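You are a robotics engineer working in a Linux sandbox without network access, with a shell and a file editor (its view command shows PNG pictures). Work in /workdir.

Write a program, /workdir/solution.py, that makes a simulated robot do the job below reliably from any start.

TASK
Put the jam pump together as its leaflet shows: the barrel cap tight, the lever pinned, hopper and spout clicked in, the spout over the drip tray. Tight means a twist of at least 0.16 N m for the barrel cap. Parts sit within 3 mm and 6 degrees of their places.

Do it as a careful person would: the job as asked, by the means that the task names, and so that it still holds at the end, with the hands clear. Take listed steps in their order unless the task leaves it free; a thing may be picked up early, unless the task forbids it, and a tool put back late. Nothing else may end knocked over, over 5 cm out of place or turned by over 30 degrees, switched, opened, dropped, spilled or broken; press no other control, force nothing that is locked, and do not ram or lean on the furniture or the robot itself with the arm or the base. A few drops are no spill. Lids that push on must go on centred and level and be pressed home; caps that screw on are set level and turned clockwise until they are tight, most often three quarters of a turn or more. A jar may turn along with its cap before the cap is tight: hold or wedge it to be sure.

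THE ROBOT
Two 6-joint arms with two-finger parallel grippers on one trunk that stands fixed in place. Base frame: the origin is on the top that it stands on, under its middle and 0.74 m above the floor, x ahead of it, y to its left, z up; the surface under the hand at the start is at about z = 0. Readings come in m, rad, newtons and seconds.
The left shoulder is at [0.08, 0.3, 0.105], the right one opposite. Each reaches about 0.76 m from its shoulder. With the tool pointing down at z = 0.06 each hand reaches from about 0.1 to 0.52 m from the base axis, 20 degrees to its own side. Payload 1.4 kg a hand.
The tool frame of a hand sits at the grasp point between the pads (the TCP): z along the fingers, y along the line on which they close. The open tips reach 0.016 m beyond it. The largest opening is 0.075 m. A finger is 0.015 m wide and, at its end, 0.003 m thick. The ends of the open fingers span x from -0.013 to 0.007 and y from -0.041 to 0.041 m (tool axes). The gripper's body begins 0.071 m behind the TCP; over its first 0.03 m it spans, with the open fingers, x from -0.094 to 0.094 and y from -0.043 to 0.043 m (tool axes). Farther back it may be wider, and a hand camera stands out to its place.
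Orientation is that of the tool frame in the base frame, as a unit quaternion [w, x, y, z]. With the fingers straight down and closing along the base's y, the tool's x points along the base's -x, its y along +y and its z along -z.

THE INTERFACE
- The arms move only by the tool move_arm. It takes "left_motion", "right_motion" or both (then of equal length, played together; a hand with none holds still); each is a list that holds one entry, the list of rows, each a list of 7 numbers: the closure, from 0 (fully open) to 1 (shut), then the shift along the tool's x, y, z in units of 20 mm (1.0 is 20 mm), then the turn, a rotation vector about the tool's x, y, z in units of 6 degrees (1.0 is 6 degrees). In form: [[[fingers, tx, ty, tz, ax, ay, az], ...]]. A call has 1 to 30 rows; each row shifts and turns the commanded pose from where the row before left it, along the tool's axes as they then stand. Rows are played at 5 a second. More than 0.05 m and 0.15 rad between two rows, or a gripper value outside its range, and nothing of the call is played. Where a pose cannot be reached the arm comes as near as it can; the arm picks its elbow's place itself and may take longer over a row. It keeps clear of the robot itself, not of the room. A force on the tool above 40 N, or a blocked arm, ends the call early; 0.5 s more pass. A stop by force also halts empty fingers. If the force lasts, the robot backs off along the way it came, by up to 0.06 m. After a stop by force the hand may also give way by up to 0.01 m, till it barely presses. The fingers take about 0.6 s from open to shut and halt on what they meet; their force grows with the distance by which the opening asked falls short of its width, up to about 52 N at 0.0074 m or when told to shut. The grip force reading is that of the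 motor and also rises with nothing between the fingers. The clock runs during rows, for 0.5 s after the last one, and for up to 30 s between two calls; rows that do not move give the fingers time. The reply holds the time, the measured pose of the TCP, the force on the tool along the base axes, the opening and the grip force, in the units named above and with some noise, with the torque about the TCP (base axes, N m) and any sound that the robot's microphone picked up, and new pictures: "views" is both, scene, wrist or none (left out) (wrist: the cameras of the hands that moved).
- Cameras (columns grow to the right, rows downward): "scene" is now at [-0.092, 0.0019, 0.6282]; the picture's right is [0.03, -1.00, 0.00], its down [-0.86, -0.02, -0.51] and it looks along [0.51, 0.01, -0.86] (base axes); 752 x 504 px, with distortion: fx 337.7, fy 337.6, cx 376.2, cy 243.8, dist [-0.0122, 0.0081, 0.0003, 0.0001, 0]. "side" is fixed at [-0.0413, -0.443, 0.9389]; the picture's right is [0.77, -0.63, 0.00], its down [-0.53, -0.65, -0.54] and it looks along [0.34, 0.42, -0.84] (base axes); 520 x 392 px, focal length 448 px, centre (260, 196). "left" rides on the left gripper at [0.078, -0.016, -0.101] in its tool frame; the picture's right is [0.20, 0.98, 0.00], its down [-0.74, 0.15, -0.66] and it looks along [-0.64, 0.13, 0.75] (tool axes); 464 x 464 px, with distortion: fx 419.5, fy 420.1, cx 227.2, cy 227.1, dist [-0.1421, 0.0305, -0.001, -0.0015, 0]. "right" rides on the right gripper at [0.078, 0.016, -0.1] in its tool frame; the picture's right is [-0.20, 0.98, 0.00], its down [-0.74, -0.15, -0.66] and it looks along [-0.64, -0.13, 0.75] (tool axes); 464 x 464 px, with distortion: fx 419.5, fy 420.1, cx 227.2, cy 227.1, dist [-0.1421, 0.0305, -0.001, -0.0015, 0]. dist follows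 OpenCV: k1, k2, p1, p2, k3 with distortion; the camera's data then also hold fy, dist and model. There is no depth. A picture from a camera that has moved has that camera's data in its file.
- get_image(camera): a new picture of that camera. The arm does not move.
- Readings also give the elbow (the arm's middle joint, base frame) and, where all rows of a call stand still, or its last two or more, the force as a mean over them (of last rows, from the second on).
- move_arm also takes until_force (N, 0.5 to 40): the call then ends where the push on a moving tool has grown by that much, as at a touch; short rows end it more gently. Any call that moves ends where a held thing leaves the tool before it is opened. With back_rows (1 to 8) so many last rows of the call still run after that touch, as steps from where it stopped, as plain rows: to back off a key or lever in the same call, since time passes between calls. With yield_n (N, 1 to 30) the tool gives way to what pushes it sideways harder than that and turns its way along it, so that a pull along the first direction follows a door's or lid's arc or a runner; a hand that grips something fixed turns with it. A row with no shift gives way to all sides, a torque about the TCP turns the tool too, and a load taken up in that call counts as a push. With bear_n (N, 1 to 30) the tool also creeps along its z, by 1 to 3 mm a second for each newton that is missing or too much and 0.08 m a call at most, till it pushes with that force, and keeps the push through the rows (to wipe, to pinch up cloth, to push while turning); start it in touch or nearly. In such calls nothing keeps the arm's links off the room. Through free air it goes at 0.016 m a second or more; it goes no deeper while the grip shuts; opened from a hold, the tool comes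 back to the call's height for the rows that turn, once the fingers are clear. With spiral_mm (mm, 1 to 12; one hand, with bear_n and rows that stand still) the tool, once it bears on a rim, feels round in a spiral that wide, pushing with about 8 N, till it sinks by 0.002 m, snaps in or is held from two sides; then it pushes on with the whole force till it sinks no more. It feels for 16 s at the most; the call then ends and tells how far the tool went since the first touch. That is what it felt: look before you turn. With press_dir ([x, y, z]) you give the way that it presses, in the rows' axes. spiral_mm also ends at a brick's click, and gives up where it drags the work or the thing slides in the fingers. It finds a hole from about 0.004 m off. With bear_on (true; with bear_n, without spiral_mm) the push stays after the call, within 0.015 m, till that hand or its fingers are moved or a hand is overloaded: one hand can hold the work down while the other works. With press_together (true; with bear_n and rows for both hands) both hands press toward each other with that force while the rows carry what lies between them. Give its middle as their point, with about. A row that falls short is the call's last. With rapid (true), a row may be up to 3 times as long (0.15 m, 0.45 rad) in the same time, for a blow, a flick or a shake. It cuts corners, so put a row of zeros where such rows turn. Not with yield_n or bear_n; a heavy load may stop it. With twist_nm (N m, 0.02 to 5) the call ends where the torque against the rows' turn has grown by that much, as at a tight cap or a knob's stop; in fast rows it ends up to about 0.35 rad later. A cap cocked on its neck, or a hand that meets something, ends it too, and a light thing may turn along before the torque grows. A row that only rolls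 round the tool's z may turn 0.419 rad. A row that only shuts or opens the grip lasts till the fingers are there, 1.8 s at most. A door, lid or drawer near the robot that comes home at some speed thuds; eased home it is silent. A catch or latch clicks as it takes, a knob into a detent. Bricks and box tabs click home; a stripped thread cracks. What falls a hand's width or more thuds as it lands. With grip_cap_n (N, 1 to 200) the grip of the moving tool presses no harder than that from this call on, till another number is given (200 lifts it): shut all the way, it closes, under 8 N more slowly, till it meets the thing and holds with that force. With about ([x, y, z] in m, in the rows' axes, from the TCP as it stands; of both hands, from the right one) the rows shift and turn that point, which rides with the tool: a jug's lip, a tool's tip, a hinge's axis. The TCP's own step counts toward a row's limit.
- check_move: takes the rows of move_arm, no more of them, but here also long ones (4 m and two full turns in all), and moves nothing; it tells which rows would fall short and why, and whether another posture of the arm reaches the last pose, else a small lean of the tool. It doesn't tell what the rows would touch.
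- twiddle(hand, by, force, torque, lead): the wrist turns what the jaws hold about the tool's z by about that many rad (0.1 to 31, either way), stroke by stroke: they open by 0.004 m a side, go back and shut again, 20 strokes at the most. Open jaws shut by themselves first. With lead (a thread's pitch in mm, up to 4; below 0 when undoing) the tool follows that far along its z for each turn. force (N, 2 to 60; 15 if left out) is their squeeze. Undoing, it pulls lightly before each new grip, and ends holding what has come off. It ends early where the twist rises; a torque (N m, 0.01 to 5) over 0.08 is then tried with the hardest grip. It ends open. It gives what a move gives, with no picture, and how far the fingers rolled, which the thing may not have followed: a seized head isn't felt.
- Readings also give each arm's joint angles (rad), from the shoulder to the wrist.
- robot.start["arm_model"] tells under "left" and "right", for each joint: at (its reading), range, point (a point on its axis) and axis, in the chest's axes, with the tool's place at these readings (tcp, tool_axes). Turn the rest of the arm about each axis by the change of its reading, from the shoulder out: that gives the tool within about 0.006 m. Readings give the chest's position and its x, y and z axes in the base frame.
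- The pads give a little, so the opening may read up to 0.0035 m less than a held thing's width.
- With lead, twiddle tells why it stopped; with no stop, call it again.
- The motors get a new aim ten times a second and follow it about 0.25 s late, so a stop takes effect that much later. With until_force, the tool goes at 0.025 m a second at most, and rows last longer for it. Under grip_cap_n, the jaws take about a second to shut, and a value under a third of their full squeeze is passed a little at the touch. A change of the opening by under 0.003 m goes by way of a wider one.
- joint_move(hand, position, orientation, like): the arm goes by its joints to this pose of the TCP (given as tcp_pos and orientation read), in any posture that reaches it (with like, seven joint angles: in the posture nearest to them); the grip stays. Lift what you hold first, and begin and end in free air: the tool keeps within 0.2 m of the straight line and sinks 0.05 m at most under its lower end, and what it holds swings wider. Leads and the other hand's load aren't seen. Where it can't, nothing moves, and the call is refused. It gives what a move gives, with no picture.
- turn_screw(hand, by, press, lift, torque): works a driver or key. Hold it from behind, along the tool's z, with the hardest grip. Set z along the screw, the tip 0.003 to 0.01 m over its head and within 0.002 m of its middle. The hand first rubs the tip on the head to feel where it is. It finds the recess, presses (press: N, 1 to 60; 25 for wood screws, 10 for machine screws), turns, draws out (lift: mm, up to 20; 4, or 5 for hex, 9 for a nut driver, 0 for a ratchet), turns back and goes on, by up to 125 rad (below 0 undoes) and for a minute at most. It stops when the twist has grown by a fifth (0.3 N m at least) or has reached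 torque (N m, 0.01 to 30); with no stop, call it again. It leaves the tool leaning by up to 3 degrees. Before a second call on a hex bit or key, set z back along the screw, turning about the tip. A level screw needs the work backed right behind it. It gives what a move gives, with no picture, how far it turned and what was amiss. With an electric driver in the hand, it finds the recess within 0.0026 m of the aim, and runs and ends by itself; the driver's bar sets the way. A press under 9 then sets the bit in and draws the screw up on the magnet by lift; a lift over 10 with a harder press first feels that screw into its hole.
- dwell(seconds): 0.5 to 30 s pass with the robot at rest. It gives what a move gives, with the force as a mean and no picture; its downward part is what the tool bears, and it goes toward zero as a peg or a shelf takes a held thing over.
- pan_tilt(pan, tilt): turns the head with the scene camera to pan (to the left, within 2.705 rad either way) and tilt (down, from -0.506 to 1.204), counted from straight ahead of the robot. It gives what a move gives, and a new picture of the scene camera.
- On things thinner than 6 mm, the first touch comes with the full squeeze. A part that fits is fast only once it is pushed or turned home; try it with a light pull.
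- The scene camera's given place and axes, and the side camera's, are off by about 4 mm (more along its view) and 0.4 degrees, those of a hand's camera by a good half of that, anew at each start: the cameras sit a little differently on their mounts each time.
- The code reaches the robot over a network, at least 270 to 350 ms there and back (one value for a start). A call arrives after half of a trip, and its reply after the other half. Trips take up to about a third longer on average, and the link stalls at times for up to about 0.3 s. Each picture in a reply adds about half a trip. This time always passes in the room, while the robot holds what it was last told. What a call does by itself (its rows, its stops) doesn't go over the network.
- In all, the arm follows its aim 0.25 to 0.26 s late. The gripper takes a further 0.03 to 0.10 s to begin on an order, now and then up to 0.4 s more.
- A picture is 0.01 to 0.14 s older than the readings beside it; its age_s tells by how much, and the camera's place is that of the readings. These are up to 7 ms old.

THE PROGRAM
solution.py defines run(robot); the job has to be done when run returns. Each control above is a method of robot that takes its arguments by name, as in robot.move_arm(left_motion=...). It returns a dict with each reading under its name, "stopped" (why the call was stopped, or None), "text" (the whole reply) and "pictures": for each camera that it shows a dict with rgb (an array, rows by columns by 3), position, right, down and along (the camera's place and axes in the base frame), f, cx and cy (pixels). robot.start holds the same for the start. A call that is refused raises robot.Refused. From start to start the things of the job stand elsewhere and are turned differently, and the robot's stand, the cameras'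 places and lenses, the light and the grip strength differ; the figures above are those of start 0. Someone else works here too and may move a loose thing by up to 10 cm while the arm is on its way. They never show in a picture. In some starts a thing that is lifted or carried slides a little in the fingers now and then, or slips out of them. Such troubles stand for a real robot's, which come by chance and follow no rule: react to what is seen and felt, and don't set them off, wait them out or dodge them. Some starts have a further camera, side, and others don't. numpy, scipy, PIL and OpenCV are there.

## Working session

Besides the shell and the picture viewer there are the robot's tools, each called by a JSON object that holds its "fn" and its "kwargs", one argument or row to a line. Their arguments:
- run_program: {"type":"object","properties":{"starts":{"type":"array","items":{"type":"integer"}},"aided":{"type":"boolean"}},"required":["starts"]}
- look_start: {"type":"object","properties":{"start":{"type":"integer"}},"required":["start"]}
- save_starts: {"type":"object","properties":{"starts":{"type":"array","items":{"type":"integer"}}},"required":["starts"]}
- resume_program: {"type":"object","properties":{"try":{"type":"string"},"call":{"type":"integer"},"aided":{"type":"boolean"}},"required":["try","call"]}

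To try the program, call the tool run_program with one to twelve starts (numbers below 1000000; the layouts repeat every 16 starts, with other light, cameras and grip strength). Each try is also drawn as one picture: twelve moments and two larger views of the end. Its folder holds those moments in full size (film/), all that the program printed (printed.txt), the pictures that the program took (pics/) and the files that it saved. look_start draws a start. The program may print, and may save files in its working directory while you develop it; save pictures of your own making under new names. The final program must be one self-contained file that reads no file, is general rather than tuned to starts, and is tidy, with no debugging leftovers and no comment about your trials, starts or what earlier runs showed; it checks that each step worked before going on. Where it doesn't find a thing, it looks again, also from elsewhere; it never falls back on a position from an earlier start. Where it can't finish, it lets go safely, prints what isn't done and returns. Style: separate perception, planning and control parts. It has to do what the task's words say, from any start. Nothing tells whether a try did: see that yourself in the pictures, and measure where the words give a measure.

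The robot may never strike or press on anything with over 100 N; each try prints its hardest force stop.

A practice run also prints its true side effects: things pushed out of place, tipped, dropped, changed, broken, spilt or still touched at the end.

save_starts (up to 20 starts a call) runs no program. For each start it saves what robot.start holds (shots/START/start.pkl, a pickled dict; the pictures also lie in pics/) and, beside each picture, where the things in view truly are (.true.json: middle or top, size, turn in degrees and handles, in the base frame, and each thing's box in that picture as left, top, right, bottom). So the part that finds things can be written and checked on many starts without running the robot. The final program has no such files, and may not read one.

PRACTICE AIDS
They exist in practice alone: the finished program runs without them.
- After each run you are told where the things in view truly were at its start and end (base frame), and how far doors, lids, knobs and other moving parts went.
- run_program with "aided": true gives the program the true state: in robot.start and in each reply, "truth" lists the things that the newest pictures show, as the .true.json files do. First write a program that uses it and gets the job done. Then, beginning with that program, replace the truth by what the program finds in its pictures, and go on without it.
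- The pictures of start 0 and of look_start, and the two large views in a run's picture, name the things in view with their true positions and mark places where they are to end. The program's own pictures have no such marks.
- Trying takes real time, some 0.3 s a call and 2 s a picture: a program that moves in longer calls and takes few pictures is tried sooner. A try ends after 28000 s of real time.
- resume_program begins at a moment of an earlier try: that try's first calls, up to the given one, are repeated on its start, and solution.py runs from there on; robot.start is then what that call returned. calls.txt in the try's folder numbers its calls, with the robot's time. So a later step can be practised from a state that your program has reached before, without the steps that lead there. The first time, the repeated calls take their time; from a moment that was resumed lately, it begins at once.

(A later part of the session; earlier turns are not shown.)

```bash
cd /workdir; cat src/24_body.py src/30_edges.py src/32_belief.py
```

```text
# ======================================================================================
# The robot's body as spheres (written in mm)
# ======================================================================================

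CAMERA_MOUNT = {"left": exp6(np.array([0.0781, -0.0161, -0.1006, -0.5994, -0.4877, 1.304])),
                "right": exp6(np.array([0.0781, 0.0163, -0.0996, -0.514, -0.633, 1.6898]))}
FULL_OPENING = 0.075
FINGER_SLICES = ((16, -7.5, 6.5, 2.1), (0, -19.5, 7.4, 4.3), (-14, -30, 8, 6.3), (-32, -43, 8.5, 13.5),
                 (-52, -60, 9, 21.5), (-62, -68, 9, 25))  # z, back and front x, and thickness at the front


def _chain(link, a, b, radius, count, spreads=0):
    return [(link, *point, radius, spreads) for point in np.linspace(a, b, count)]


def _arm_spheres(hand):
    """Rows of link, centre, radius and the share of the opening by which the sphere moves along y."""
    rows = []
    for sign in (-1, 1):
        for z, back, front, thick in FINGER_SLICES:
            depth = z - thick / 2 if z > 0 else z
            rows += _chain(6, (front - thick / 2, sign * thick / 2, depth), (back + thick / 4, sign * thick / 4, depth),
                           thick / 2, 3, sign / 2)
        rows += _chain(6, (-10, sign * 22, -66), (-60, sign * 22, -66), 9, 3, sign / 2)
    fingers = len(rows)
    for y in (-33, 0, 33):
        rows += _chain(6, (-8, y, -80), (-78, y, -80), 15, 4)
    rows += _chain(6, (-44, 0, -105), (-44, 0, -180), 32, 4) + _chain(6, (-84, 0, -100), (-84, 0, -100), 19, 1)
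    rows += _chain(6, (0, 0, -118), (60, 12 * SIDE[hand], -120), 11, 4)
    rows += _chain(6, (84, 16 * SIDE[hand], -107), (84, 16 * SIDE[hand], -107), 19, 1)
    hand_end = len(rows)
    for angle in np.arange(6) * math.pi / 3:
        rows += _chain(3, (-78, 18 * math.cos(angle), 74 + 18 * math.sin(angle)), (0, 0, 0), 15, 1)
    rows += _chain(3, (-50, 0, 74), (-40, 0, 30), 36, 2) + _chain(3, (0, 0, 0), (0, 0, 0), 38, 1)
    rows += _chain(2, (-60, 0, 210), (-60, 0, 100), 33, 4)
    forearm_end = len(rows)
    rows += _chain(2, (-55, 0, 55), (0, 0, 0), 48, 3) + _chain(1, (0, 0, 215), (0, 0, 45), 37, 6)
    rows += _chain(0, (20, 0, 105), (10, 0, 70), 46, 2) + _chain(0, (0, 0, 30), (0, 0, 30), 46, 1)
    rows = np.array(rows)
    return rows[:, 0].astype(int), rows[:, 1:4] * MM, rows[:, 4] * MM, rows[:, 5], (fingers, hand_end, forearm_end)


ARM_SPHERES = {hand: _arm_spheres(hand) for hand in HANDS}
FINGERS_END, HAND_END, FOREARM_END = ARM_SPHERES["left"][4]
SPHERE_RADII = ARM_SPHERES["left"][2]
OUTER_SPHERES = np.r_[0:FINGERS_END:7, FINGERS_END:HAND_END]


def arm_spheres(hand, frames, opening):
    """Centres (..., spheres, 3) for link frames (..., 7, 4, 4)."""
    links, centres, _, spreads, _ = ARM_SPHERES[hand]
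    centres = centres + np.outer(spreads * opening, EY)
    out = np.empty(frames.shape[:-3] + centres.shape)
    for link in np.unique(links):
        frame, own = frames[..., link, :, :], links == link
        out[..., own, :] = centres[own] @ frame[..., :3, :3].swapaxes(-1, -2) + frame[..., None, :3, 3]
    return out


def gripper_shape(opening):
    """A hand as solids in its tool frame."""
    s = Shape()
    heights = (16, 8, 0, -8, -16, -27, -39, -50, -61)
    z, *profile = np.transpose(FINGER_SLICES[::-1])
    for sign in (-1, 1):
        for high, low in zip(heights, heights[1:]):
            back, front, thick = (np.interp(low, z, column) for column in profile)
            s.box(back, front, *sorted(sign * (opening / 2 / MM + np.array([0, thick]))), low, high)
    s.box(-70, 9, -opening / 2 / MM - 30, opening / 2 / MM + 30, -75, -58)
    s.box(-92, 6, -47, 47, -95, -66)
    s.cylinder((-44, 0, -90), (-44, 0, -195), 32)
    s.box(-103, 70, -22, 22, -131, -95)
    s.box(65, 103, -35, 35, -126, -88)
    return s


def stand_shape():
    """The head's mast and the plates that the arms stand on."""
    s = Shape()
    s.cylinder((0, 0, 0), (0, 0, 75), 47)
    s.cylinder((0, 0, 60), (-140, 0, 560), 24)
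    s.cylinder((-130, 0, 540), (-130, 0, 700), 75)
    for y in (-300, 300):
        s.box(22, 100, y - 102, y + 102, 0, 8)
    return s


STAND = stand_shape()


# ======================================================================================
# Perception, part 1: pictures, and fitting shapes to their edges
# ======================================================================================

MAP_BORDER = 110


class Picture:
    """One picture with its lens and the camera's place as the robot reads it."""

    def __init__(self, data, camera=None):
        self.camera = camera
        self.rgb = np.asarray(data["rgb"])[..., :3]
        self.height, self.width = self.rgb.shape[:2]
        self.focal = np.array([data["f"], data.get("fy", data["f"])])
        self.centre = np.array([data["cx"], data["cy"]])
        self.dist = np.array(data.get("dist", np.zeros(5)), float)
        axes = np.array([data["right"], data["down"], data["along"]]).T
        self.frame = pose(data["position"], Rotation.from_matrix(axes).as_matrix())
        self.blocked = np.zeros(self.rgb.shape[:2], bool)
        self.tone = cv2.GaussianBlur(np.log(self.rgb.astype(np.float32) + 22), (0, 0), 0.7)
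        self._edge_maps = None

    def project(self, points):
        """Pixels of points that are given in the camera's axes."""
        depth = np.maximum(points[..., 2], 1e-3)
        x, y = np.clip(points[..., 0] / depth, -1.5, 1.5), np.clip(points[..., 1] / depth, -1.5, 1.5)
        k1, k2, p1, p2, _ = self.dist
        r2 = x * x + y * y
        gain = 1 + r2 * (k1 + k2 * r2)
        return np.stack([x * gain + 2 * p1 * x * y + p2 * (r2 + 2 * x * x),
                         y * gain + p1 * (r2 + 2 * y * y) + 2 * p2 * x * y], -1) * self.focal + self.centre

    def rays(self, pixels):
        """Directions, in the camera's axes, of pixels."""
        matrix = np.array([[self.focal[0], 0, self.centre[0]], [0, self.focal[1], self.centre[1]], [0, 0, 1]])
        flat = cv2.undistortPoints(np.asarray(pixels, float).reshape(-1, 1, 2), matrix, self.dist)[:, 0]
        return np.c_[flat, np.ones(len(flat))]

    def shows(self, pixels, border=3):
        """Which pixels lie in the picture and are not covered by the hand."""
        size = np.array([self.width, self.height])
        inside = ((pixels >= border) & (pixels <= size - 1 - border)).all(-1)
        index = np.clip(np.rint(pixels).astype(int), 0, size - 1)
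        return inside & ~self.blocked[index[..., 1], index[..., 0]]

    def forget_edges(self):
        self._edge_maps = None

    def edge_maps(self):
        """Edge strength, from 0 to 1, across each of eight directions, with an empty border."""
        if self._edge_maps is None:
            gx = cv2.Sobel(self.tone, cv2.CV_32F, 1, 0, scale=0.125)
            gy = cv2.Sobel(self.tone, cv2.CV_32F, 0, 1, scale=0.125)
            xx, yy, xy = (gx * gx).mean(2), (gy * gy).mean(2), (gx * gy).mean(2)
            size = strength(np.sqrt(xx + yy)) * ~self.blocked
            maps = []
            for angle in np.arange(8) * math.pi / 8:
                c, s = math.cos(angle), math.sin(angle)
                share = (c * c * xx + 2 * c * s * xy + s * s * yy) / (xx + yy + 1e-9)
                maps.append((size * share ** 3).astype(np.float32))
            self._edge_maps = np.pad(maps, ((0, 0), (MAP_BORDER, MAP_BORDER), (MAP_BORDER, MAP_BORDER)))
        return self._edge_maps


def strength(gradient):
    return gradient ** 2 / (gradient ** 2 + 0.022 ** 2)


def seen_edges(picture, shape, placed, others=()):
    """The shape's visible edge points, with their pixels and normals, when it is placed so in the camera's axes."""
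    back = inv(placed)
    points, tangents = shape.edges_from(back[:3, 3])
    local = apply(placed, points)
    pixels = picture.project(local)
    ahead = picture.project(apply(placed, points + 1e-4 * tangents)) - pixels
    length = np.linalg.norm(ahead, axis=1)
    keep = picture.shows(pixels) & (local[:, 2] > 0.02) & (length * local[:, 2] > 0.2e-4 * picture.focal[0])
    keep[keep] = ~shape.hides(points[keep], back[:3, 3], -0.5 * MM)
    for other, other_placed, grow in others:
        other_back = inv(other_placed)
        keep[keep] = ~other.hides(apply(other_back, local[keep]), other_back[:3, 3], grow)
    normals = np.c_[-ahead[keep, 1], ahead[keep, 0]] / length[keep, None]
    return points[keep], pixels[keep], normals, keep


def nearest_edges(picture, pixels, normals, sigma):
    """For each pixel the offset along its normal to the likeliest edge, and that edge's weight."""
    steps = np.arange(-math.ceil(5 * sigma) - 3, math.ceil(5 * sigma) + 4) * 0.5
    profile = 0
    for slide in (-1.2, 0.0, 1.2):
        base = pixels + slide * np.c_[normals[:, 1], -normals[:, 0]]
        grid = (base[:, None] + steps[None, :, None] * normals[:, None]).astype(np.float32)
        profile = profile + cv2.remap(picture.tone, grid, None, cv2.INTER_LINEAR, borderMode=cv2.BORDER_REPLICATE)
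    slope = np.sqrt(((profile[:, 3:] - profile[:, :-3]) ** 2).mean(2)) / 4.5
    steps = steps[:-3] + 0.75
    before, here, after = slope[:, :-2], slope[:, 1:-1], slope[:, 2:]
    offset = steps[1:-1] + 0.25 * (before - after) / np.minimum(before - 2 * here + after, -1e-9)
    weight = np.where((here >= before) & (here > after), strength(here) * np.exp(-0.5 * (offset / sigma) ** 2), 0)
    best = weight.argmax(1)
    rows = np.arange(len(pixels))
    found = weight[rows, best] > 0
    return np.where(found, offset[rows, best], 0), weight[rows, best]


def edge_jacobian(picture, placed, points, normals):
    """How far each edge pixel moves along its normal for a small motion of the shape in its own axes."""
    local = apply(placed, points)
    pixels = picture.project(local)
    slope = np.stack([((picture.project(local + 1e-5 * axis) - pixels) * normals).sum(1) for axis in np.eye(3)], 1)
    slope = slope @ placed[:3, :3] / 1e-5
    return np.c_[slope, np.cross(points, slope)]


class Fit:
    """A shape's pose in the camera's axes, what the picture tells about it, and how well the edges agree."""

    def __init__(self, placed, information, support, count):
        self.placed, self.information, self.support, self.count = placed, information, support, count
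        self.surprise = 0.0


def refine(picture, shape, start, expected, covariance, others=(), sigmas=(3, 3, 2, 2, 1.4, 1.0, 1.0)):
    """Pulls the shape onto the edges near start, held back by a prior on its pose."""
    placed, prior = start, np.linalg.inv(covariance)
    information, support, count = np.zeros((6, 6)), 0.0, 0
    for sigma in sigmas:
        points, pixels, normals, _ = seen_edges(picture, shape, placed, others)
        count = len(points)
        if count < 8:
            return Fit(placed, np.zeros((6, 6)), 0.0, count)
        offset, weight = nearest_edges(picture, pixels, normals, sigma)
        jacobian = edge_jacobian(picture, placed, points, normals)
        weighted = jacobian.T * weight / (1.0 + count / 150)
        information = weighted @ jacobian
        step = np.linalg.solve(information + prior, weighted @ offset + prior @ log6(inv(placed) @ expected))
        placed, support = placed @ exp6(step), weight.mean()
    return Fit(placed, information, support, count)


def slide_over(plane, pixels, reach, most=300):
    """The mean of a bordered map under the pixels, for each shift of them by up to reach."""
    total = np.zeros((2 * reach + 1, 2 * reach + 1), np.float32)
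    pick = np.linspace(0, len(pixels) - 1, min(len(pixels), most)).astype(int)
    for k, (x, y) in zip(pick, np.rint(pixels[pick]).astype(int) + MAP_BORDER - reach):
        total += plane(k)[y:y + 2 * reach + 1, x:x + 2 * reach + 1]
    return total / max(len(pick), 1)


def best_shifts(picture, shape, placed, reach, others=(), count=3, bonus=0.0):
    """The best (score, pose) when the shape's outline is slid over the picture by up to reach pixels."""
    points, pixels, normals, _ = seen_edges(picture, shape, placed, others)
    if len(points) < 8:
        return []
    maps = picture.edge_maps()
    bins = np.rint(np.arctan2(normals[:, 1], normals[:, 0]) * 8 / math.pi).astype(int) % 8
    score = cv2.GaussianBlur(slide_over(lambda k: maps[bins[k]], pixels, reach) + bonus, (0, 0), 1.0)
    rows, columns = np.nonzero(score == ndimage.maximum_filter(score, 7))
    middle = apply(placed, points.mean(0))
    pixel, out = picture.project(middle), []
    for k in np.argsort(-score[rows, columns])[:count]:
        ray = picture.rays(pixel + (columns[k] - reach, rows[k] - reach))[0]
        out.append((float(score[rows[k], columns[k]]), shifted(placed, ray * middle[2] - middle)))
    return out


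def start_poses(picture, shape, expected, covariance, others):
    """Poses that cover the ways in which the outline may be deformed, and how far it may be shifted in pixels."""
    points, pixels, _, _ = seen_edges(picture, shape, expected, others)
    if len(points) < 8:
        return [], 0
    root = np.linalg.cholesky(covariance)
    moved = np.array([picture.project(apply(expected @ exp6(column), points)) - pixels for column in root.T])
    slide = moved.mean(1)
    warp = (moved - slide[:, None]).reshape(6, -1) / math.sqrt(len(points))
    ways, sizes, _ = np.linalg.svd(warp, full_matrices=False)
    counts = np.minimum(np.floor(sizes[:3] / 1.1), (3, 2, 1))
    grid = itertools.product(*(np.arange(-n, n + 1) * 2.6 / (n + 0.5) for n in counts))
    reach = min(MAP_BORDER, int(3.2 * np.linalg.norm(slide, 2)) + 5)
    return [expected @ exp6(root @ ways[:, :3] @ np.array(g)) for g in grid], reach


def locate(picture, shape, expected, covariance, others=()):
    """The best fit of a shape whose pose in the camera's axes is roughly known; None if it is out of view."""
    starts, reach = start_poses(picture, shape, expected, covariance, others)
    if not starts:
        return None
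    found = sorted((hit for start in starts for hit in best_shifts(picture, shape, start, reach, others)),
                   key=lambda hit: -hit[0])
    prior = np.linalg.inv(covariance)
    fits = [refine(picture, shape, start, expected, covariance, others)
            for start in [expected] + [placed for _, placed in found[:3]]]
    most = max(fit.count for fit in fits) + 1
    for fit in fits:
        offset = log6(inv(expected) @ fit.placed)
        fit.surprise = math.sqrt(offset @ prior @ offset)
    return max(fits, key=lambda fit: fit.support * (fit.count / most) ** 0.3 - 0.004 * fit.surprise ** 2)


# ======================================================================================
# Perception, part 2: a Kalman filter over the arms' errors, the cameras' mounts and the things' poses
# ======================================================================================

OFFSET, SLOP, FLEX, ROOT = slice(0, 6), slice(6, 12), slice(12, 18), slice(18, 24)
SLOP_SPREAD = np.array([0.13, 0.07, 0.09, 0.1, 0.1, 0.12]) * DEG


def on_table(shift, angle):
    """Covariance of a thing that stands on the table, from mm and degrees."""
    return spread(np.array([shift, shift, 0.15]), np.array([0.05, 0.05, angle]))


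class ArmModel:
    """Where an arm truly is for given joint readings."""

    def __init__(self, hand, errors):
        self.hand, self.offsets, self.flex = hand, errors[OFFSET] + errors[SLOP], errors[FLEX]
        foot = pose(arm_root(hand))
        self.root = foot @ exp6(errors[ROOT]) @ inv(foot)

    def torques(self, q):
        return gravity_torques(self.hand, link_frames(self.hand, q))

    def frames(self, q, load=0.0):
        return self.root @ link_frames(self.hand, q + self.offsets + self.flex * (self.torques(q) + load))

    def tool(self, q, load=0.0):
        return self.frames(q, load)[..., 6, :, :]

    def joints(self, tool, load=0.0):
        """The readings that put the tool at these true poses; NaN where there are none."""
        q = inverse(self.hand, inv(self.root) @ tool) - self.offsets
        return q - self.flex * (self.torques(q) + load)


def arm_prior(hand):
    """Mean and covariance of an arm's errors; in a usual posture they nearly cancel at the fingertips."""
    mean = np.zeros(24)
    mean[FLEX] = np.array([0, 0.035, 0.08, 0.4, 0.7, 0]) * DEG
    root = np.diag(np.r_[np.array([0.8, 0.8, 1.3, 3.2, 1.8, 2.6]) * DEG, SLOP_SPREAD,
                         np.array([0.01, 0.025, 0.06, 0.15, 0.3, 0.01]) * DEG,
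                         np.array([5, 5, 4]) * MM, np.array([0.5, 0.6, 0.02]) * DEG])
    frames = link_frames(hand, np.array([0.3, 0.45, 1.45, 1.2, 0, 0]))
    root[18:21, OFFSET] = -arm_jacobian(hand, frames, frames[6, :3, 3])[:3] @ root[OFFSET, OFFSET]
    return mean, root @ root.T


class Belief:
    """Each thing hangs on a parent: the room (None), a hand or another thing."""

    def __init__(self):
        self.mean, self.covariance = np.zeros(0), np.zeros((0, 0))
        self.slots, self.parents, self.nominal = {}, {}, {}
        self.joints, self.openings = {}, dict.fromkeys(HANDS, FULL_OPENING)
        for hand in HANDS:
            self._reset(hand, *arm_prior(hand))
            self.put(hand + " camera", hand, CAMERA_MOUNT[hand], spread(np.array([1.8, 1.8, 2.5]), 0.25))
        self.put("head", None, pose(), spread(0.01, 0.001))
        self.put("scene camera", "head", pose(), spread(np.array([3.5, 3.5, 5]), 0.4))

    def _reset(self, name, mean, covariance):
        if name not in self.slots:
            self.slots[name] = slice(len(self.mean), len(self.mean) + len(mean))
            self.mean, self.covariance = np.r_[self.mean, mean], np.pad(self.covariance, (0, len(mean)))
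        slot = self.slots[name]
        self.covariance[slot], self.covariance[:, slot] = 0, 0
        self.mean[slot], self.covariance[slot, slot] = mean, covariance

    def put(self, name, parent, frame, covariance):
        self._reset(name, np.zeros(6), covariance)
        self.parents[name], self.nominal[name] = parent, frame

    def forget(self, name):
        self.parents.pop(name, None)

    def loosen(self, name, covariance):
        self.covariance[self.slots[name], self.slots[name]] += covariance

    def nudge(self, name, offset, covariance):
        """Shifts a thing along its own axes, by an offset that is known only so well."""
        self.nominal[name] = self.nominal[name] @ pose(offset)
        self.loosen(name, covariance)

    def things(self):
        return [name for name in SHAPES if name in self.parents]

    def held(self, hand):
        return next((name for name in self.things() if self.parents[name] == hand), None)

    def arm(self, hand):
        return ArmModel(hand, self.mean[self.slots[hand]].copy())

    def read(self, hand, q):
        """Takes new joint readings; the joints' play is drawn anew as far as they have moved."""
        moved = np.abs(q - self.joints.get(hand, q)).max()
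        self.joints[hand] = q
        if moved > 0.2 * DEG:
            kept = 0.9 * math.exp(-moved / 0.5)
            index = np.arange(len(self.mean))[self.slots[hand]][SLOP]
            self.mean[index] *= kept
            self.covariance[index] *= kept
            self.covariance[:, index] *= kept
            self.covariance[index, index] += (1 - kept ** 2) * SLOP_SPREAD ** 2

    def local(self, name):
        return self.nominal[name] @ exp6(self.mean[self.slots[name]])

    def where(self, name):
        if name is None:
            return pose()
        if name in HANDS:
            return self.arm(name).tool(self.joints[name])
        return self.where(self.parents[name]) @ self.local(name)

    def _linearise(self, name, joints):
        """A pose in the room, and its small motion in the room's axes for a change of the state."""
        if name is None:
            return pose(), np.zeros((6, len(self.mean)))
        if name in HANDS:
            model, jacobian = self.arm(name), np.zeros((6, len(self.mean)))
            frames = model.frames(joints[name])
            twists = arm_jacobian(name, frames, np.zeros(3))
            jacobian[:, self.slots[name]] = np.c_[twists, twists, twists * model.torques(joints[name]),
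                                                  adjoint(pose(arm_root(name)))]
            return frames[6], jacobian
        parent, jacobian = self._linearise(self.parents[name], joints)
        frame = parent @ self.local(name)
        jacobian[:, self.slots[name]] += adjoint(frame)
        return frame, jacobian

    def relative(self, viewer, name, joints=None):
        """A thing's pose as seen from a viewer, and its small motion in its own axes for a change of the state."""
        joints = {**self.joints, **(joints or {})}
        (eye, eye_jacobian), (frame, jacobian) = self._linearise(viewer, joints), self._linearise(name, joints)
        return inv(eye) @ frame, adjoint(inv(frame)) @ (jacobian - eye_jacobian)

    def expect(self, viewer, name, joints=None):
        placed, jacobian = self.relative(viewer, name, joints)
        return placed, jacobian @ self.covariance @ jacobian.T

    def update(self, camera, name, fit, floor):
        """Takes in a fit that was made with this belief, widened by floor, as its prior."""
        before = self.mean.copy()
        for _ in range(3):
            placed, jacobian = self.relative(camera, name)
            cross = self.covariance @ jacobian.T
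            expected = jacobian @ cross + floor
            surprise = log6(inv(placed) @ fit.placed) + jacobian @ (self.mean - before)
            self.mean = before + cross @ np.linalg.solve(expected, surprise)
        shrink = cross @ np.linalg.solve(fit.information @ expected + np.eye(6), fit.information) @ cross.T
        self.covariance -= (shrink + shrink.T) / 2
```

```bash
cd /workdir; cat src/34_tracking.py
```

```text
# ======================================================================================
# Perception, part 3: following known things in new pictures
# ======================================================================================

LEAST_SUPPORT, CHANCE_SUPPORT = 0.56, 0.42
DROPS = np.arange(0, 22, 3) * MM         # how far a part may slide down in the fingers
FAINT = {"spout": 0.12, "hopper": 0.05}  # so much less is asked of a part that mirrors the table, or is clear


def finger_shape():
    """The sharp edges of the open fingers, as the hand's own camera sees them."""
    s = Shape(1.5)
    for sign in (-1, 1):
        inner = sign * FULL_OPENING / 2 / MM
        tip, knee = (6.35, inner + 2.07 * sign, 16), (8.06, inner + 6.24 * sign, -13.95)
        s.line(tip, knee, trim=2)
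        s.line(knee, (9, inner + 20.95 * sign, -51.55), trim=4)
        s.line(tip, (6.35, inner, 16), trim=0.3)
        s.line((6.35, inner, 16), (-7.56, inner, 16), trim=1.5)
        s.line((-7.56, inner, 16), (-42, inner + 0.6 * sign, -30.7), trim=3)
    return s


def gripper_mask(picture, mount, opening, margin=4):
    """The pixels of a wrist picture that the fingers and their rail cover."""
    pieces = [np.array([(x, y, z) for x, z in ((12, -61), (12, -75), (-3, -61)) for y in np.linspace(-70, 70, 15)])]
    for sign in (-1, 1):
        slices = [np.array([(x, sign * (opening / 2 / MM + y), z)
                            for x, y in ((back, 0), (front, 0), (front, thick), (back, 0.3 * thick))])
                  for z, back, front, thick in FINGER_SLICES]
        pieces += [np.r_[a, b] for a, b in zip(slices, slices[1:])]
    mask = np.zeros(picture.rgb.shape[:2], np.uint8)
    for piece in pieces:
        corners = np.rint(picture.project(apply(inv(mount), piece * MM))).astype(np.int32)
        cv2.fillConvexPoly(mask, cv2.convexHull(corners), 1)
    return cv2.dilate(mask, cv2.getStructuringElement(cv2.MORPH_ELLIPSE, (2 * margin + 1, 2 * margin + 1))) > 0


def arms_mask(picture, belief):
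    """The pixels that the arms cover, but for the hand that the camera rides on."""
    grid = np.moveaxis(np.mgrid[1.5:picture.height:4, 1.5:picture.width:4][::-1], 0, -1)
    rays, back = picture.rays(grid), inv(belief.where(picture.camera))
    rays, covered = rays / np.linalg.norm(rays, axis=1, keepdims=True), np.zeros(len(rays), bool)
    for hand in HANDS:
        first = FOREARM_END if belief.parents[picture.camera] == hand else 0
        centres = apply(back, arm_spheres(hand, belief.arm(hand).frames(belief.joints[hand]), belief.openings[hand]))
        tangents = np.sqrt(np.maximum((centres ** 2).sum(1) - (SPHERE_RADII + 10 * MM) ** 2, 0))
        covered |= (rays @ centres[first:].T > tangents[first:]).any(1)
    return cv2.resize(covered.reshape(grid.shape[:2]).astype(np.float32), (picture.width, picture.height)) > 0.3


def slide_spread(sits, slide, angle):
    """Covariance of a held part that may have slid and pivoted between the pads, from mm and degrees."""
    in_tool = adjoint(inv(sits))
    return in_tool @ spread(np.array([slide, 0.1 * slide + 0.1, slide]), np.array([0.4, 1, 0.3]) * angle) @ in_tool.T


class Tracker:
    """Fits shapes to pictures where the belief expects them, and hands good fits back to it."""

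    def __init__(self, belief):
        self.belief = belief

    def occluders(self, camera, name, placed):
        """The things that may stand between the camera and the named one."""
        back, out = inv(self.belief.where(camera)), []
        middle, radius = self._ball(name, placed)
        for other in self.belief.things():
            other_placed = back @ self.belief.where(other)
            other_middle, other_radius = self._ball(other, other_placed)
            share = np.clip(other_middle @ middle / (middle @ middle), 0, 1)
            if other != name and np.linalg.norm(other_middle - share * middle) < other_radius + share * radius:
                out.append((SHAPES[other], other_placed, -MM if self.belief.parents[name] == other else MM))
        holder = self.belief.parents[name]
        if holder in HANDS and holder != self.belief.parents[camera]:
            out.append((gripper_shape(self.belief.openings[holder]), back @ self.belief.where(holder), MM))
        return out

    @staticmethod
    def _ball(name, placed):
        low, high = SHAPES[name].bounds
        return apply(placed, (low + high) / 2), np.linalg.norm(high - low) / 2

    def _floor(self, name, placed):
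        """What a fit may be off by, however many edges agree: mostly in depth, most of all for the tray in a hand."""
        share = 0.003 if name == "base" else 0.04 if name == "tray" and self.belief.parents[name] in HANDS else 0.008
        sight = share * np.r_[inv(placed)[:3, 3], 0, 0, 0]
        return spread(0.2, 0.12) + np.outer(sight, sight)

    def fit(self, picture, name, wider=0.0):
        expected, covariance = self.belief.expect(picture.camera, name)
        return locate(picture, SHAPES[name], expected, covariance + self._floor(name, expected) + wider,
                      self.occluders(picture.camera, name, expected))

    def _accept(self, picture, name, fit, least_points, least_support):
        if fit is None or fit.count < (10 if name == "ball" else least_points) or fit.surprise > 5.5 \
                or fit.support < least_support - FAINT.get(name, 0):
            return None
        self.belief.update(picture.camera, name, fit, self._floor(name, fit.placed))
        return fit

    def follow(self, picture, name, least_points=25, least_support=LEAST_SUPPORT):
        """Returns the fit if the picture shows the thing about where it is believed to be."""
        return self._accept(picture, name, self.fit(picture, name), least_points, least_support)

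    def misses(self, picture, name):
        """Whether the picture should show the thing where it is believed to be, and clearly does not."""
        fit = self.fit(picture, name)
        return bool(fit) and fit.count >= 20 and (fit.support < 0.53 - FAINT.get(name, 0) or fit.surprise > 5.5)

    def _fits_near(self, picture, name, places, covariance):
        """A fit near each of the places in the camera's axes, and its support, which is less for few edges."""
        others = self.occluders(picture.camera, name, places[0])
        fits = [refine(picture, SHAPES[name], placed, placed, covariance + self._floor(name, placed), others)
                for placed in places]
        supports = [np.average((fit.support + FAINT.get(name, 0), CHANCE_SUPPORT), weights=(fit.count, 12))
                    for fit in fits]
        return fits, np.array(supports)

    def fits_on_pump(self, picture, name, places, covariance):
        """Fits a part near each of the places; gives the poses in the base's frame, and their support."""
        base = self.belief.relative(picture.camera, "base")[0]
        fits, supports = self._fits_near(picture, name, base @ places, covariance)
        return inv(base) @ np.array([fit.placed for fit in fits]), supports

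    def _follow_drop(self, picture, name):
        """Moves a held part down between the pads if the picture clearly shows it there."""
        belief = self.belief
        down = belief.local(name)[:3, :3].T @ (-belief.where(belief.parents[name])[2, :3] * (1, 0, 1))
        along = np.pad(np.outer(down, down), (0, 3)) * (2 * MM) ** 2
        expected, covariance = belief.expect(picture.camera, name)
        places = [expected @ pose(drop * down) for drop in DROPS]
        _, supports = self._fits_near(picture, name, places, covariance + along)
        if supports.max() > max(supports[0] + 0.07, LEAST_SUPPORT):
            belief.nudge(name, DROPS[supports.argmax()] * down, along)

    def follow_held(self, picture, name):
        """Follows a held part; it is taken to have slid only where the picture speaks against its staying put."""
        self.belief.loosen(name, slide_spread(self.belief.local(name), 0.2, 0.4))
        self._follow_drop(picture, name)
        fit = self.fit(picture, name)
        if fit and fit.count >= 30 and (fit.support < 0.68 or fit.surprise > 3):
            slide = slide_spread(self.belief.local(name), 3, 7)
            slid = self.fit(picture, name, slide)
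            if slid.support > max(fit.support + (0.07 if fit.surprise < 4 else -0.02), 0.58):
                self.belief.loosen(name, slide)
                fit = slid
        return self._accept(picture, name, fit, 25, LEAST_SUPPORT)

    def follow_all(self, picture, but=()):
        """Follows the other things that are well in view and not yet well known."""
        for name in self.belief.things():
            expected, covariance = self.belief.expect(picture.camera, name)
            middle, _ = self._ball(name, expected)
            if name not in but and 0.05 < middle[2] < 0.45 and picture.shows(picture.project(middle)) \
                    and np.trace(covariance[:3, :3]) > (0.8 * MM) ** 2:
                self.follow(picture, name, least_points=40, least_support=0.62)

    def follow_fingers(self, picture, hand):
        """Finds how the camera sits on its mount from a picture of the fully open fingers."""
        picture.blocked = np.zeros_like(picture.blocked)
        expected, covariance = self.belief.expect(picture.camera, hand)
        floor = spread(0.3, 0.3)
        fit = locate(picture, finger_shape(), expected, covariance + floor)
        if fit and fit.support > LEAST_SUPPORT and fit.surprise < 4.5:
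            self.belief.update(picture.camera, hand, fit, floor)
```

```bash
cd /workdir; cat src/36_finding.py
```

```text
# ======================================================================================
# Perception, part 4: finding things anywhere on the table by their colours and outlines
# ======================================================================================

# The logarithms of red over green and of blue over green, less those of the table's wood.
TINTS = {"red": (1.1, 0.1), "blue": (-0.8, 0.9), "gold": (0.16, -0.85), "grey": (-0.19, 0.25)}
# The score at which a sighting is as likely true as false, from afar and from close by, and how far above that it is
# sure, or worth a second look.
LIKELY = {"base": (1.15, 1.15), "lid": (1.2, 1.1), "hopper": (1.0, 0.95), "lever": (1.25, 1.1), "tray": (1.22, 1.13),
          "cap": (1.2, 1.1), "piston": (1.2, 1.1), "spout": (1.25, 0.95), "pin": (1.3, 1.25), "cage": (1.2, 1.1),
          "ball": (1.55, 1.3)}
SURE, DOUBTFUL = 0.15, -0.35
BY_SIZE = ("lid", "hopper", "lever", "tray", "cap", "piston", "spout", "pin", "cage", "ball")
WORK_AREA = np.array([(-0.42, -0.55), (0.33, 0.75)])  # round the pump
CLOSE = 0.42


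def lying_spread(name, frame, shift, angle):
    """Covariance, in its own axes, of a thing that may have moved on the table by so many mm and degrees."""
    upright = name in ROUND_AXIS and abs(frame[2, 2]) > 0.99
    level = adjoint(pose(rotation=frame[:3, :3].T))
    rocking = spread(0.7, np.array([2.0, 2.0, 0.01 if name in ROUND_AXIS else 2.0]))
    wobble = spread(0.01, 0.001) if frame[2, 2] > 0.99 else rocking
    return level @ on_table(shift, 0.01 if upright else angle) @ level.T + wobble


def paint(picture, shape, placed, margin=0):
    """A canvas round the shape, with the number of the patch at each pixel counted from 1, and the canvas's corner."""
    hulls = [picture.project(apply(placed, corners)) for _, corners in shape.patches]
    pixels = np.concatenate(hulls)
    corner = np.floor(pixels.min(0)).astype(int) - margin
    canvas = np.zeros((np.ceil(pixels.max(0)).astype(int) + margin + 1 - corner)[::-1], np.uint8)
    for number, hull in enumerate(hulls, 1):
        cv2.fillConvexPoly(canvas, cv2.convexHull(np.rint(8 * (hull - corner)).astype(np.int32)), number, shift=3)
    return canvas, corner


def pixels_of(canvas, corner):
    return np.argwhere(canvas)[:, ::-1] + corner


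def grown(mask, size):
    return cv2.dilate(mask.astype(np.uint8), cv2.getStructuringElement(cv2.MORPH_ELLIPSE, (2 * size + 1,) * 2)) > 0


@dataclasses.dataclass
class Sighting:
    name: str
    frame: np.ndarray
    score: float
    eye: np.ndarray
    chance: float = 1.0

    @property
    def merit(self):
        return self.score - LIKELY[self.name][int(self.is_close)]

    @property
    def middle(self):
        return apply(self.frame, np.mean(SHAPES[self.name].bounds, 0))

    @property
    def is_close(self):
        return np.linalg.norm(self.eye - self.middle) < CLOSE

    def agrees(self, other):
        return self.name == other.name and np.linalg.norm(self.middle - other.middle) < 0.02


class Search:
    """One picture made ready for finding things: what is known is masked, the rest is sorted by colour."""

    def __init__(self, picture, camera, area, known):
        self.whole, self.picture, self.camera, self.back = picture, copy.copy(picture), camera, inv(camera)
        self.known = []
        grid = np.moveaxis(np.mgrid[:picture.height, :picture.width][::-1], 0, -1)
        self.ground = self.at_height(grid.reshape(-1, 2), 0.0).reshape(*grid.shape[:2], 3)
        self.on_table = ((self.ground[..., :2] > area[0]) & (self.ground[..., :2] < area[1])).all(-1)
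        for shape, frame in known:
            self.cover(shape, frame)
        self.maps = self._colour_maps()

    def at_height(self, pixels, height):
        rays = self.picture.rays(pixels) @ self.camera[:3, :3].T
        return self.camera[:3, 3] + rays * (self.camera[2, 3] - height) / np.maximum(-rays[:, 2:], 1e-3)

    def cover(self, shape, frame):
        """Masks a thing whose place is known."""
        canvas = np.zeros(self.picture.blocked.shape, np.uint8)
        for _, corners in shape.patches:
            local = apply(self.back @ frame, corners)
            ends = np.concatenate([local + share * (local[:, None] - local) for share in np.linspace(0, 0.5, 6)])
            ends = ends.reshape(-1, 3)[ends.reshape(-1, 3)[:, 2] > 0.12]
            if len(ends):
                cv2.fillConvexPoly(canvas, cv2.convexHull(np.rint(self.picture.project(ends)).astype(np.int32)), 1)
        self.picture.blocked = self.picture.blocked | grown(canvas, 2)
        self.picture.forget_edges()
        self.known.append((shape, self.back @ frame))

    def _hidden(self, points, margin):
        """For each known thing, which of the points (in the camera's axes) lie behind it."""
        return [shape.hides(apply(inv(placed), points), inv(placed)[:3, 3], margin) for shape, placed in self.known]

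    @property
    def open_table(self):
        return self.on_table & ~self.picture.blocked

    def _colour_maps(self):
        """For each colour, how much each pixel has of it, judged against the wood near by."""
        red, green, blue = np.moveaxis(cv2.GaussianBlur(np.log(self.picture.rgb + np.float32(8)), (0, 0), 0.6), -1, 0)
        tint = np.dstack([red - green, blue - green, green])
        usual = self.open_table & (np.abs(tint[..., :2] - (0.21, -0.34)) < 0.2).all(-1)
        tint -= np.median(tint[usual], 0) if usual.sum() > 500 else (0.21, -0.34, 4.8)
        wood = (usual & (np.linalg.norm(tint[..., :2], axis=-1) < 0.13)).astype(np.float32)[..., None]
        tint -= cv2.GaussianBlur(tint * wood, (0, 0), 15) / (cv2.GaussianBlur(wood, (0, 0), 15)[..., None] + 0.05)
        maps = {}
        for colour, usual in TINTS.items():
            share = tint[..., :2] @ usual / np.dot(usual, usual)
            aside = np.linalg.norm(tint[..., :2] - share[..., None] * usual, axis=-1)
            allowed = 0.04 + 0.25 * np.abs(share) * np.hypot(*usual)
            maps[colour] = np.clip((share - 0.22) / 0.33, 0, 1) * np.clip(2 - aside / allowed, 0, 1)
        maps["grey"] *= 1 - maps["blue"]
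        maps["black"] = np.clip((-tint[..., 2] - 0.6) / 0.5, 0, 1) * (1 - maps["blue"]) * (1 - maps["red"])
        return {colour: np.pad(plane.astype(np.float32), MAP_BORDER) for colour, plane in maps.items()}

    def blobs(self, colours):
        """The pixels of each patch of these colours on the open table."""
        inner = (slice(MAP_BORDER, -MAP_BORDER),) * 2
        mask = (np.max([self.maps[colour][inner] for colour in colours], 0) > 0.6) & self.open_table
        labels, _ = ndimage.label(grown(mask, 2))
        return [pixels_of((labels[box] == k) & mask[box], (box[1].start, box[0].start))
                for k, box in enumerate(ndimage.find_objects(labels), 1)]

    def _colours(self, shape, placed, reach=0):
        """How well the colours agree, for each shift by up to reach pixels, and the share of the shape in view."""
        margin = max(3, int(0.005 * self.picture.focal[0] / placed[2, 3]))
        canvas, corner = paint(self.picture, shape, placed, margin)
        outside, scores, weights = ~grown(canvas, 1), [np.full((2 * reach + 1,) * 2, 0.4)], [0.5]
        for colour in {colour for colour, _ in shape.patches} - {None}:
            mask = np.isin(canvas, [k for k, (own, _) in enumerate(shape.patches, 1) if own == colour])
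            inside, round_it = (pixels_of(part, corner) for part in (mask, grown(mask, margin) & outside))
            inside, round_it = (part[self.picture.shows(part, 0)] for part in (inside, round_it))
            scores.append(slide_over(lambda _: self.maps[colour], inside, reach, 60)
                          - 1.5 * slide_over(lambda _: self.maps[colour], round_it, reach, 60))
            weights.append(math.sqrt(len(inside)))
        return np.average(scores, 0, weights), self.picture.shows(pixels_of(canvas, corner), 0).mean()

    def judge(self, name, frame, shift=3.0, angle=6.0):
        """Fits a thing near a pose on the table, and scores its edges and colours; None if too little of it shows."""
        shape, placed = SHAPES[name], self.back @ frame
        if placed[2, 3] < 0.03 or self._colours(shape, placed)[1] < 0.3:
            return None
        hidden = self._hidden(apply(placed, shape.cloud), 5 * MM)
        others = [(*known, MM) for known, points in zip(self.known, hidden) if points.any()]
        fit = locate(self.whole, shape, placed, lying_spread(name, frame, shift, angle), others)
        if fit is None:
            return None
        points = apply(fit.placed, shape.cloud)
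        shown = self.whole.shows(self.whole.project(points), 0) & ~np.any(self._hidden(points, -MM), 0)
        colours, on_wood = self._colours(shape, fit.placed)
        score = 1.4 * fit.support + 0.6 * colours.item() - max(0.0, 0.92 - shown.mean()) - 0.2 * max(0.0, 0.9 - on_wood)
        return Sighting(name, self.camera @ fit.placed, score, self.camera[:3, 3])

    def _moved_to(self, frame, point, pixel):
        """The frame slid over the table till a point of it shows at the pixel."""
        point = apply(frame, point)
        return shifted(frame, self.at_height(pixel, point[2])[0] - point)

    def _guesses(self, name, rests):
        """Scores and poses from sliding the thing, in each of its turns, over each blob of its colour and size."""
        shape, found = SHAPES[name], []
        colour = max((colour for colour, _ in shape.patches if colour), key=lambda c: c != "grey" and c != "black")
        corners = np.concatenate([corners for own, corners in shape.patches if own == colour])
        size = np.linalg.norm(np.ptp(corners, axis=0))
        for blob in self.blobs({colour, "black"} if name in ("lever", "hopper") else {colour}):
            centre, extent = (blob.min(0) + blob.max(0)) / 2, np.ptp(blob, axis=0).max() + 1
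            scale = self.picture.focal[0] / apply(self.back, self.at_height(centre, 0.0))[0, 2]
            if not 0.12 * size < extent / scale < 2 * size + 0.1 or len(blob) < 0.004 * (size * scale) ** 2 + 3:
                continue
            reach = min(MAP_BORDER, int(max(extent / 2, 0.55 * size * scale - extent / 2)) + 3)
            for rest in rests:
                count = 1 if name in ROUND_AXIS and abs(rest[2, 2]) > 0.99 else 36 if size > 0.1 else 24
                for yaw in np.arange(count // 2 if name == "tray" else count) * 2 * math.pi / count:
                    frame = self._moved_to(turn(EZ, yaw) @ rest, corners.mean(0), centre)
                    placed = self.back @ frame
                    bonus, _ = self._colours(shape, placed, reach)
                    for score, best in best_shifts(self.picture, shape, placed, reach, count=1, bonus=bonus):
                        pixel = self.picture.project(apply(best, corners.mean(0)))
                        found.append((score, self._moved_to(frame, corners.mean(0), pixel)))
        return sorted(found, key=lambda guess: -guess[0])

    def sightings(self, name, toppled=False):
        """The likeliest poses of a thing in this picture, best first."""
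        tried = []
        for _, frame in self._guesses(name, [pose()] + (TOPPLED[name] if toppled else [])):
            if len(tried) < 6 and all(gap(frame, other)[0] > 0.015 or gap(frame, other)[1] > 0.4 for other in tried):
                tried.append(frame)
        return sorted(filter(None, (self.judge(name, frame) for frame in tried)), key=lambda seen: -seen.score)

    def clutter(self):
        """Boxes round whatever else lies on the open table, the higher the larger it is."""
        inner = (slice(MAP_BORDER, -MAP_BORDER),) * 2
        mask = (np.max([plane[inner] for plane in self.maps.values()], 0) > 0.6) & self.open_table
        labels, count = ndimage.label(grown(~grown(~mask, 2), 2))
        for k in range(1, count + 1):
            middle, size, angle = cv2.minAreaRect(self.ground[labels == k][:, :2].astype(np.float32) / MM)
            if min(size) > 15:
                shape = Shape()
                shape.box(-size[0] / 2, size[0] / 2, -size[1] / 2, size[1] / 2, 0, np.clip(0.4 * min(size), 12, 65))
                yield shape, flat_pose(*np.multiply(middle, MM), angle * DEG)


class Finder:
    """Finds the parts that the belief lacks, and keeps book on where they may still be."""

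    def __init__(self, belief, tracker):
        self.belief, self.tracker = belief, tracker
        self.area, self.cells, self.chances = np.array([(-0.2, -0.8), (0.75, 0.8)]), None, None
        self.leads, self.upset, self.has_new_loss = [], set(), False

    @property
    def missing(self):
        return [name for name in BY_SIZE if name not in self.belief.parents]

    def search(self, picture):
        return Search(picture, self.belief.where(picture.camera), self.area, self._solids())

    def _adopt(self, picture, sighting):
        name, frame = sighting.name, sighting.frame
        if tilt_of(frame) < 10 * DEG:
            frame = flat_pose(*frame[:2, 3], yaw_of(frame))
        self.belief.put(name, None, frame, lying_spread(name, frame, 8, 8))
        self.tracker.follow(picture, name, least_points=10, least_support=0.3)
        self.leads = [lead for lead in self.leads
                      if lead.name != name and np.linalg.norm(lead.middle - sighting.middle) > 0.02]

    def find_base(self, picture):
        """Looks for the pump's base, and for the leaflet that stands behind it; returns whether the base shows."""
        seen = self.search(picture).sightings("base")
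        if not seen or seen[0].merit < SURE:
            return False
        self._adopt(picture, seen[0])
        middle = self.belief.where("base")[:2, 3]
        self.belief.put("leaflet", None, flat_pose(*middle + (0.155, 0.03), 0), on_table(40, 3))
        self.area = middle + WORK_AREA
        cells = np.array(list(itertools.product(*(np.arange(*ends, 0.025) for ends in self.area.T), [0.008])))
        self.cells = cells[cdist(cells, [arm_root(hand) for hand in HANDS]).min(1) < 0.68]
        self._expect_near(np.r_[middle, 0], 0.35)
        return True

    def _expect_near(self, place, radius):
        self.chances = 0.01 + np.exp(-0.5 * (np.linalg.norm(self.cells - place, axis=1) / radius) ** 2)

    def lose(self, name):
        """The part is no longer where it was believed to be; it may have fallen over."""
        if name in self.belief.parents:
            self._expect_near(self.belief.where(name)[:3, 3] * (1, 1, 0), 0.1)
        self.belief.forget(name)
        self.upset.add(name)
        self.leads, self.has_new_loss = [], True

    def check(self, picture):
        """Loses each loose part that the picture does not show where it lay."""
        for name in BY_SIZE:
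            if self.belief.parents.get(name, "lost") is None and self.tracker.misses(picture, name):
                self.lose(name)

    def _convinces(self, seen):
        """One clear view is enough, or two fair ones from different places; an upset part needs a close one."""
        if not seen.is_close:
            return seen.merit > SURE and seen.name not in self.upset
        others = [lead.merit for lead in self.leads if lead.agrees(seen) and np.linalg.norm(lead.eye - seen.eye) > 0.05]
        return seen.merit > SURE or any(seen.merit + other > 0 for other in others)

    def scan(self, picture):
        """Looks for all missing parts in a picture."""
        search = self.search(picture)
        points, _ = self.targets()
        clarity = self.clarity(picture, search.camera, points)
        self.chances *= 1 - 0.9 * np.minimum(3 * clarity[:len(self.cells)], 1)
        for lead, share in zip(self.leads, clarity[len(self.cells):]):
            lead.chance *= 1 - 0.9 * share
        for name in self.missing:
            seen = search.sightings(name, name in self.upset)
            leads = [lead for lead in self.leads if lead.name == name]
            seen += filter(None, (search.judge(name, lead.frame, 6, 10) for lead in leads[:4]))
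            seen = sorted((each for each in seen if each.merit > DOUBTFUL), key=lambda each: -each.score)
            if seen and self._convinces(seen[0]):
                self._adopt(picture, seen[0])
                search.cover(SHAPES[name], self.belief.where(name))
                continue
            for each in seen[:2]:
                repeats = sum(lead.is_close for lead in self.leads if lead.agrees(each))
                each.chance = 30 * math.exp(6 * min(each.merit, 0.3)) * 0.15 ** repeats
                self.leads = sorted(self.leads + [each], key=lambda lead: -lead.score)

    def targets(self):
        """The places where a missing part may be, and their chances."""
        free = np.ones(len(self.cells), bool)
        for shape, frame in self._solids():
            free &= shape.distance(apply(inv(frame), self.cells)) > 0.008
        return np.vstack([self.cells] + [lead.middle for lead in self.leads]), \
            np.r_[self.chances * free, [lead.chance for lead in self.leads]]

    def _solids(self, but=None):
        things = [(SHAPES[name], self.belief.where(name)) for name in self.belief.things() if name != but]
        walls = [(SURROUNDINGS, self.belief.where("leaflet"))] if "leaflet" in self.belief.parents else []
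        return [(STAND, pose())] + things + walls

    def clarity(self, picture, camera, points, but=None, margin=0.008):
        """How well, from 0 to 1, such a picture shows each point when the camera is at that pose."""
        local = apply(inv(camera), points)
        shown = (local[:, 2] > 0.1) & picture.shows(picture.project(local), 30)
        for shape, frame in self._solids(but):
            back = inv(frame)
            shown[shown] = ~shape.hides(apply(back, points[shown]), apply(back, camera[:3, 3]), margin)
        distance = np.linalg.norm(local, axis=1)
        return shown * np.minimum(0.33 * camera[2, 3] / distance ** 2, 1)

    def focus(self):
        """The place round which a missing part is likeliest."""
        points, chances = self.targets()
        return points[(np.exp(-0.5 * (cdist(points, points) / 0.05) ** 2) @ chances * (chances > 0) + chances).argmax()]

    def give_up_on(self, place):
        self.chances[np.linalg.norm(self.cells - place, axis=1) < 0.05] *= 0.3
        for lead in self.leads:
            lead.chance *= 0.3 if np.linalg.norm(lead.middle - place) < 0.05 else 1.0

    def colour_shares(self, picture, name, frames):
        """How much of a part's bright colour shows for each pose that it may have; 1 where none is in view."""
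        search, shares = Search(picture, self.belief.where(picture.camera), self.area, []), []
        patches = [patch for patch in SHAPES[name].patches if patch[0] in ("red", "blue", "gold") and name not in FAINT]
        for frame in frames:
            values = []
            for colour, corners in patches:
                inward = corners.mean(0) - corners
                points = apply(frame, np.r_[corners + 0.1 * inward, corners + 0.4 * inward])
                points = points[self.clarity(picture, search.camera, points, name, -MM) > 0]
                x, y = np.rint(picture.project(apply(search.back, points))).astype(int).T + MAP_BORDER
                values += list(search.maps[colour][y, x])
            shares.append(np.mean(values) if len(values) > 8 else 1.0)
        return np.array(shares)

    def shows_ball(self, picture):
        """Whether the red of the ball shows in the pump's neck."""
        search = Search(picture, self.belief.where(picture.camera), self.area, [])
        top = apply(search.back @ self.belief.where("base"), np.r_[NECK, 74] * MM)
        x, y = np.rint(picture.project(top)).astype(int) + MAP_BORDER
        return (search.maps["red"][y - 12:y + 13, x - 12:x + 13] > 0.6).sum() > 40
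```

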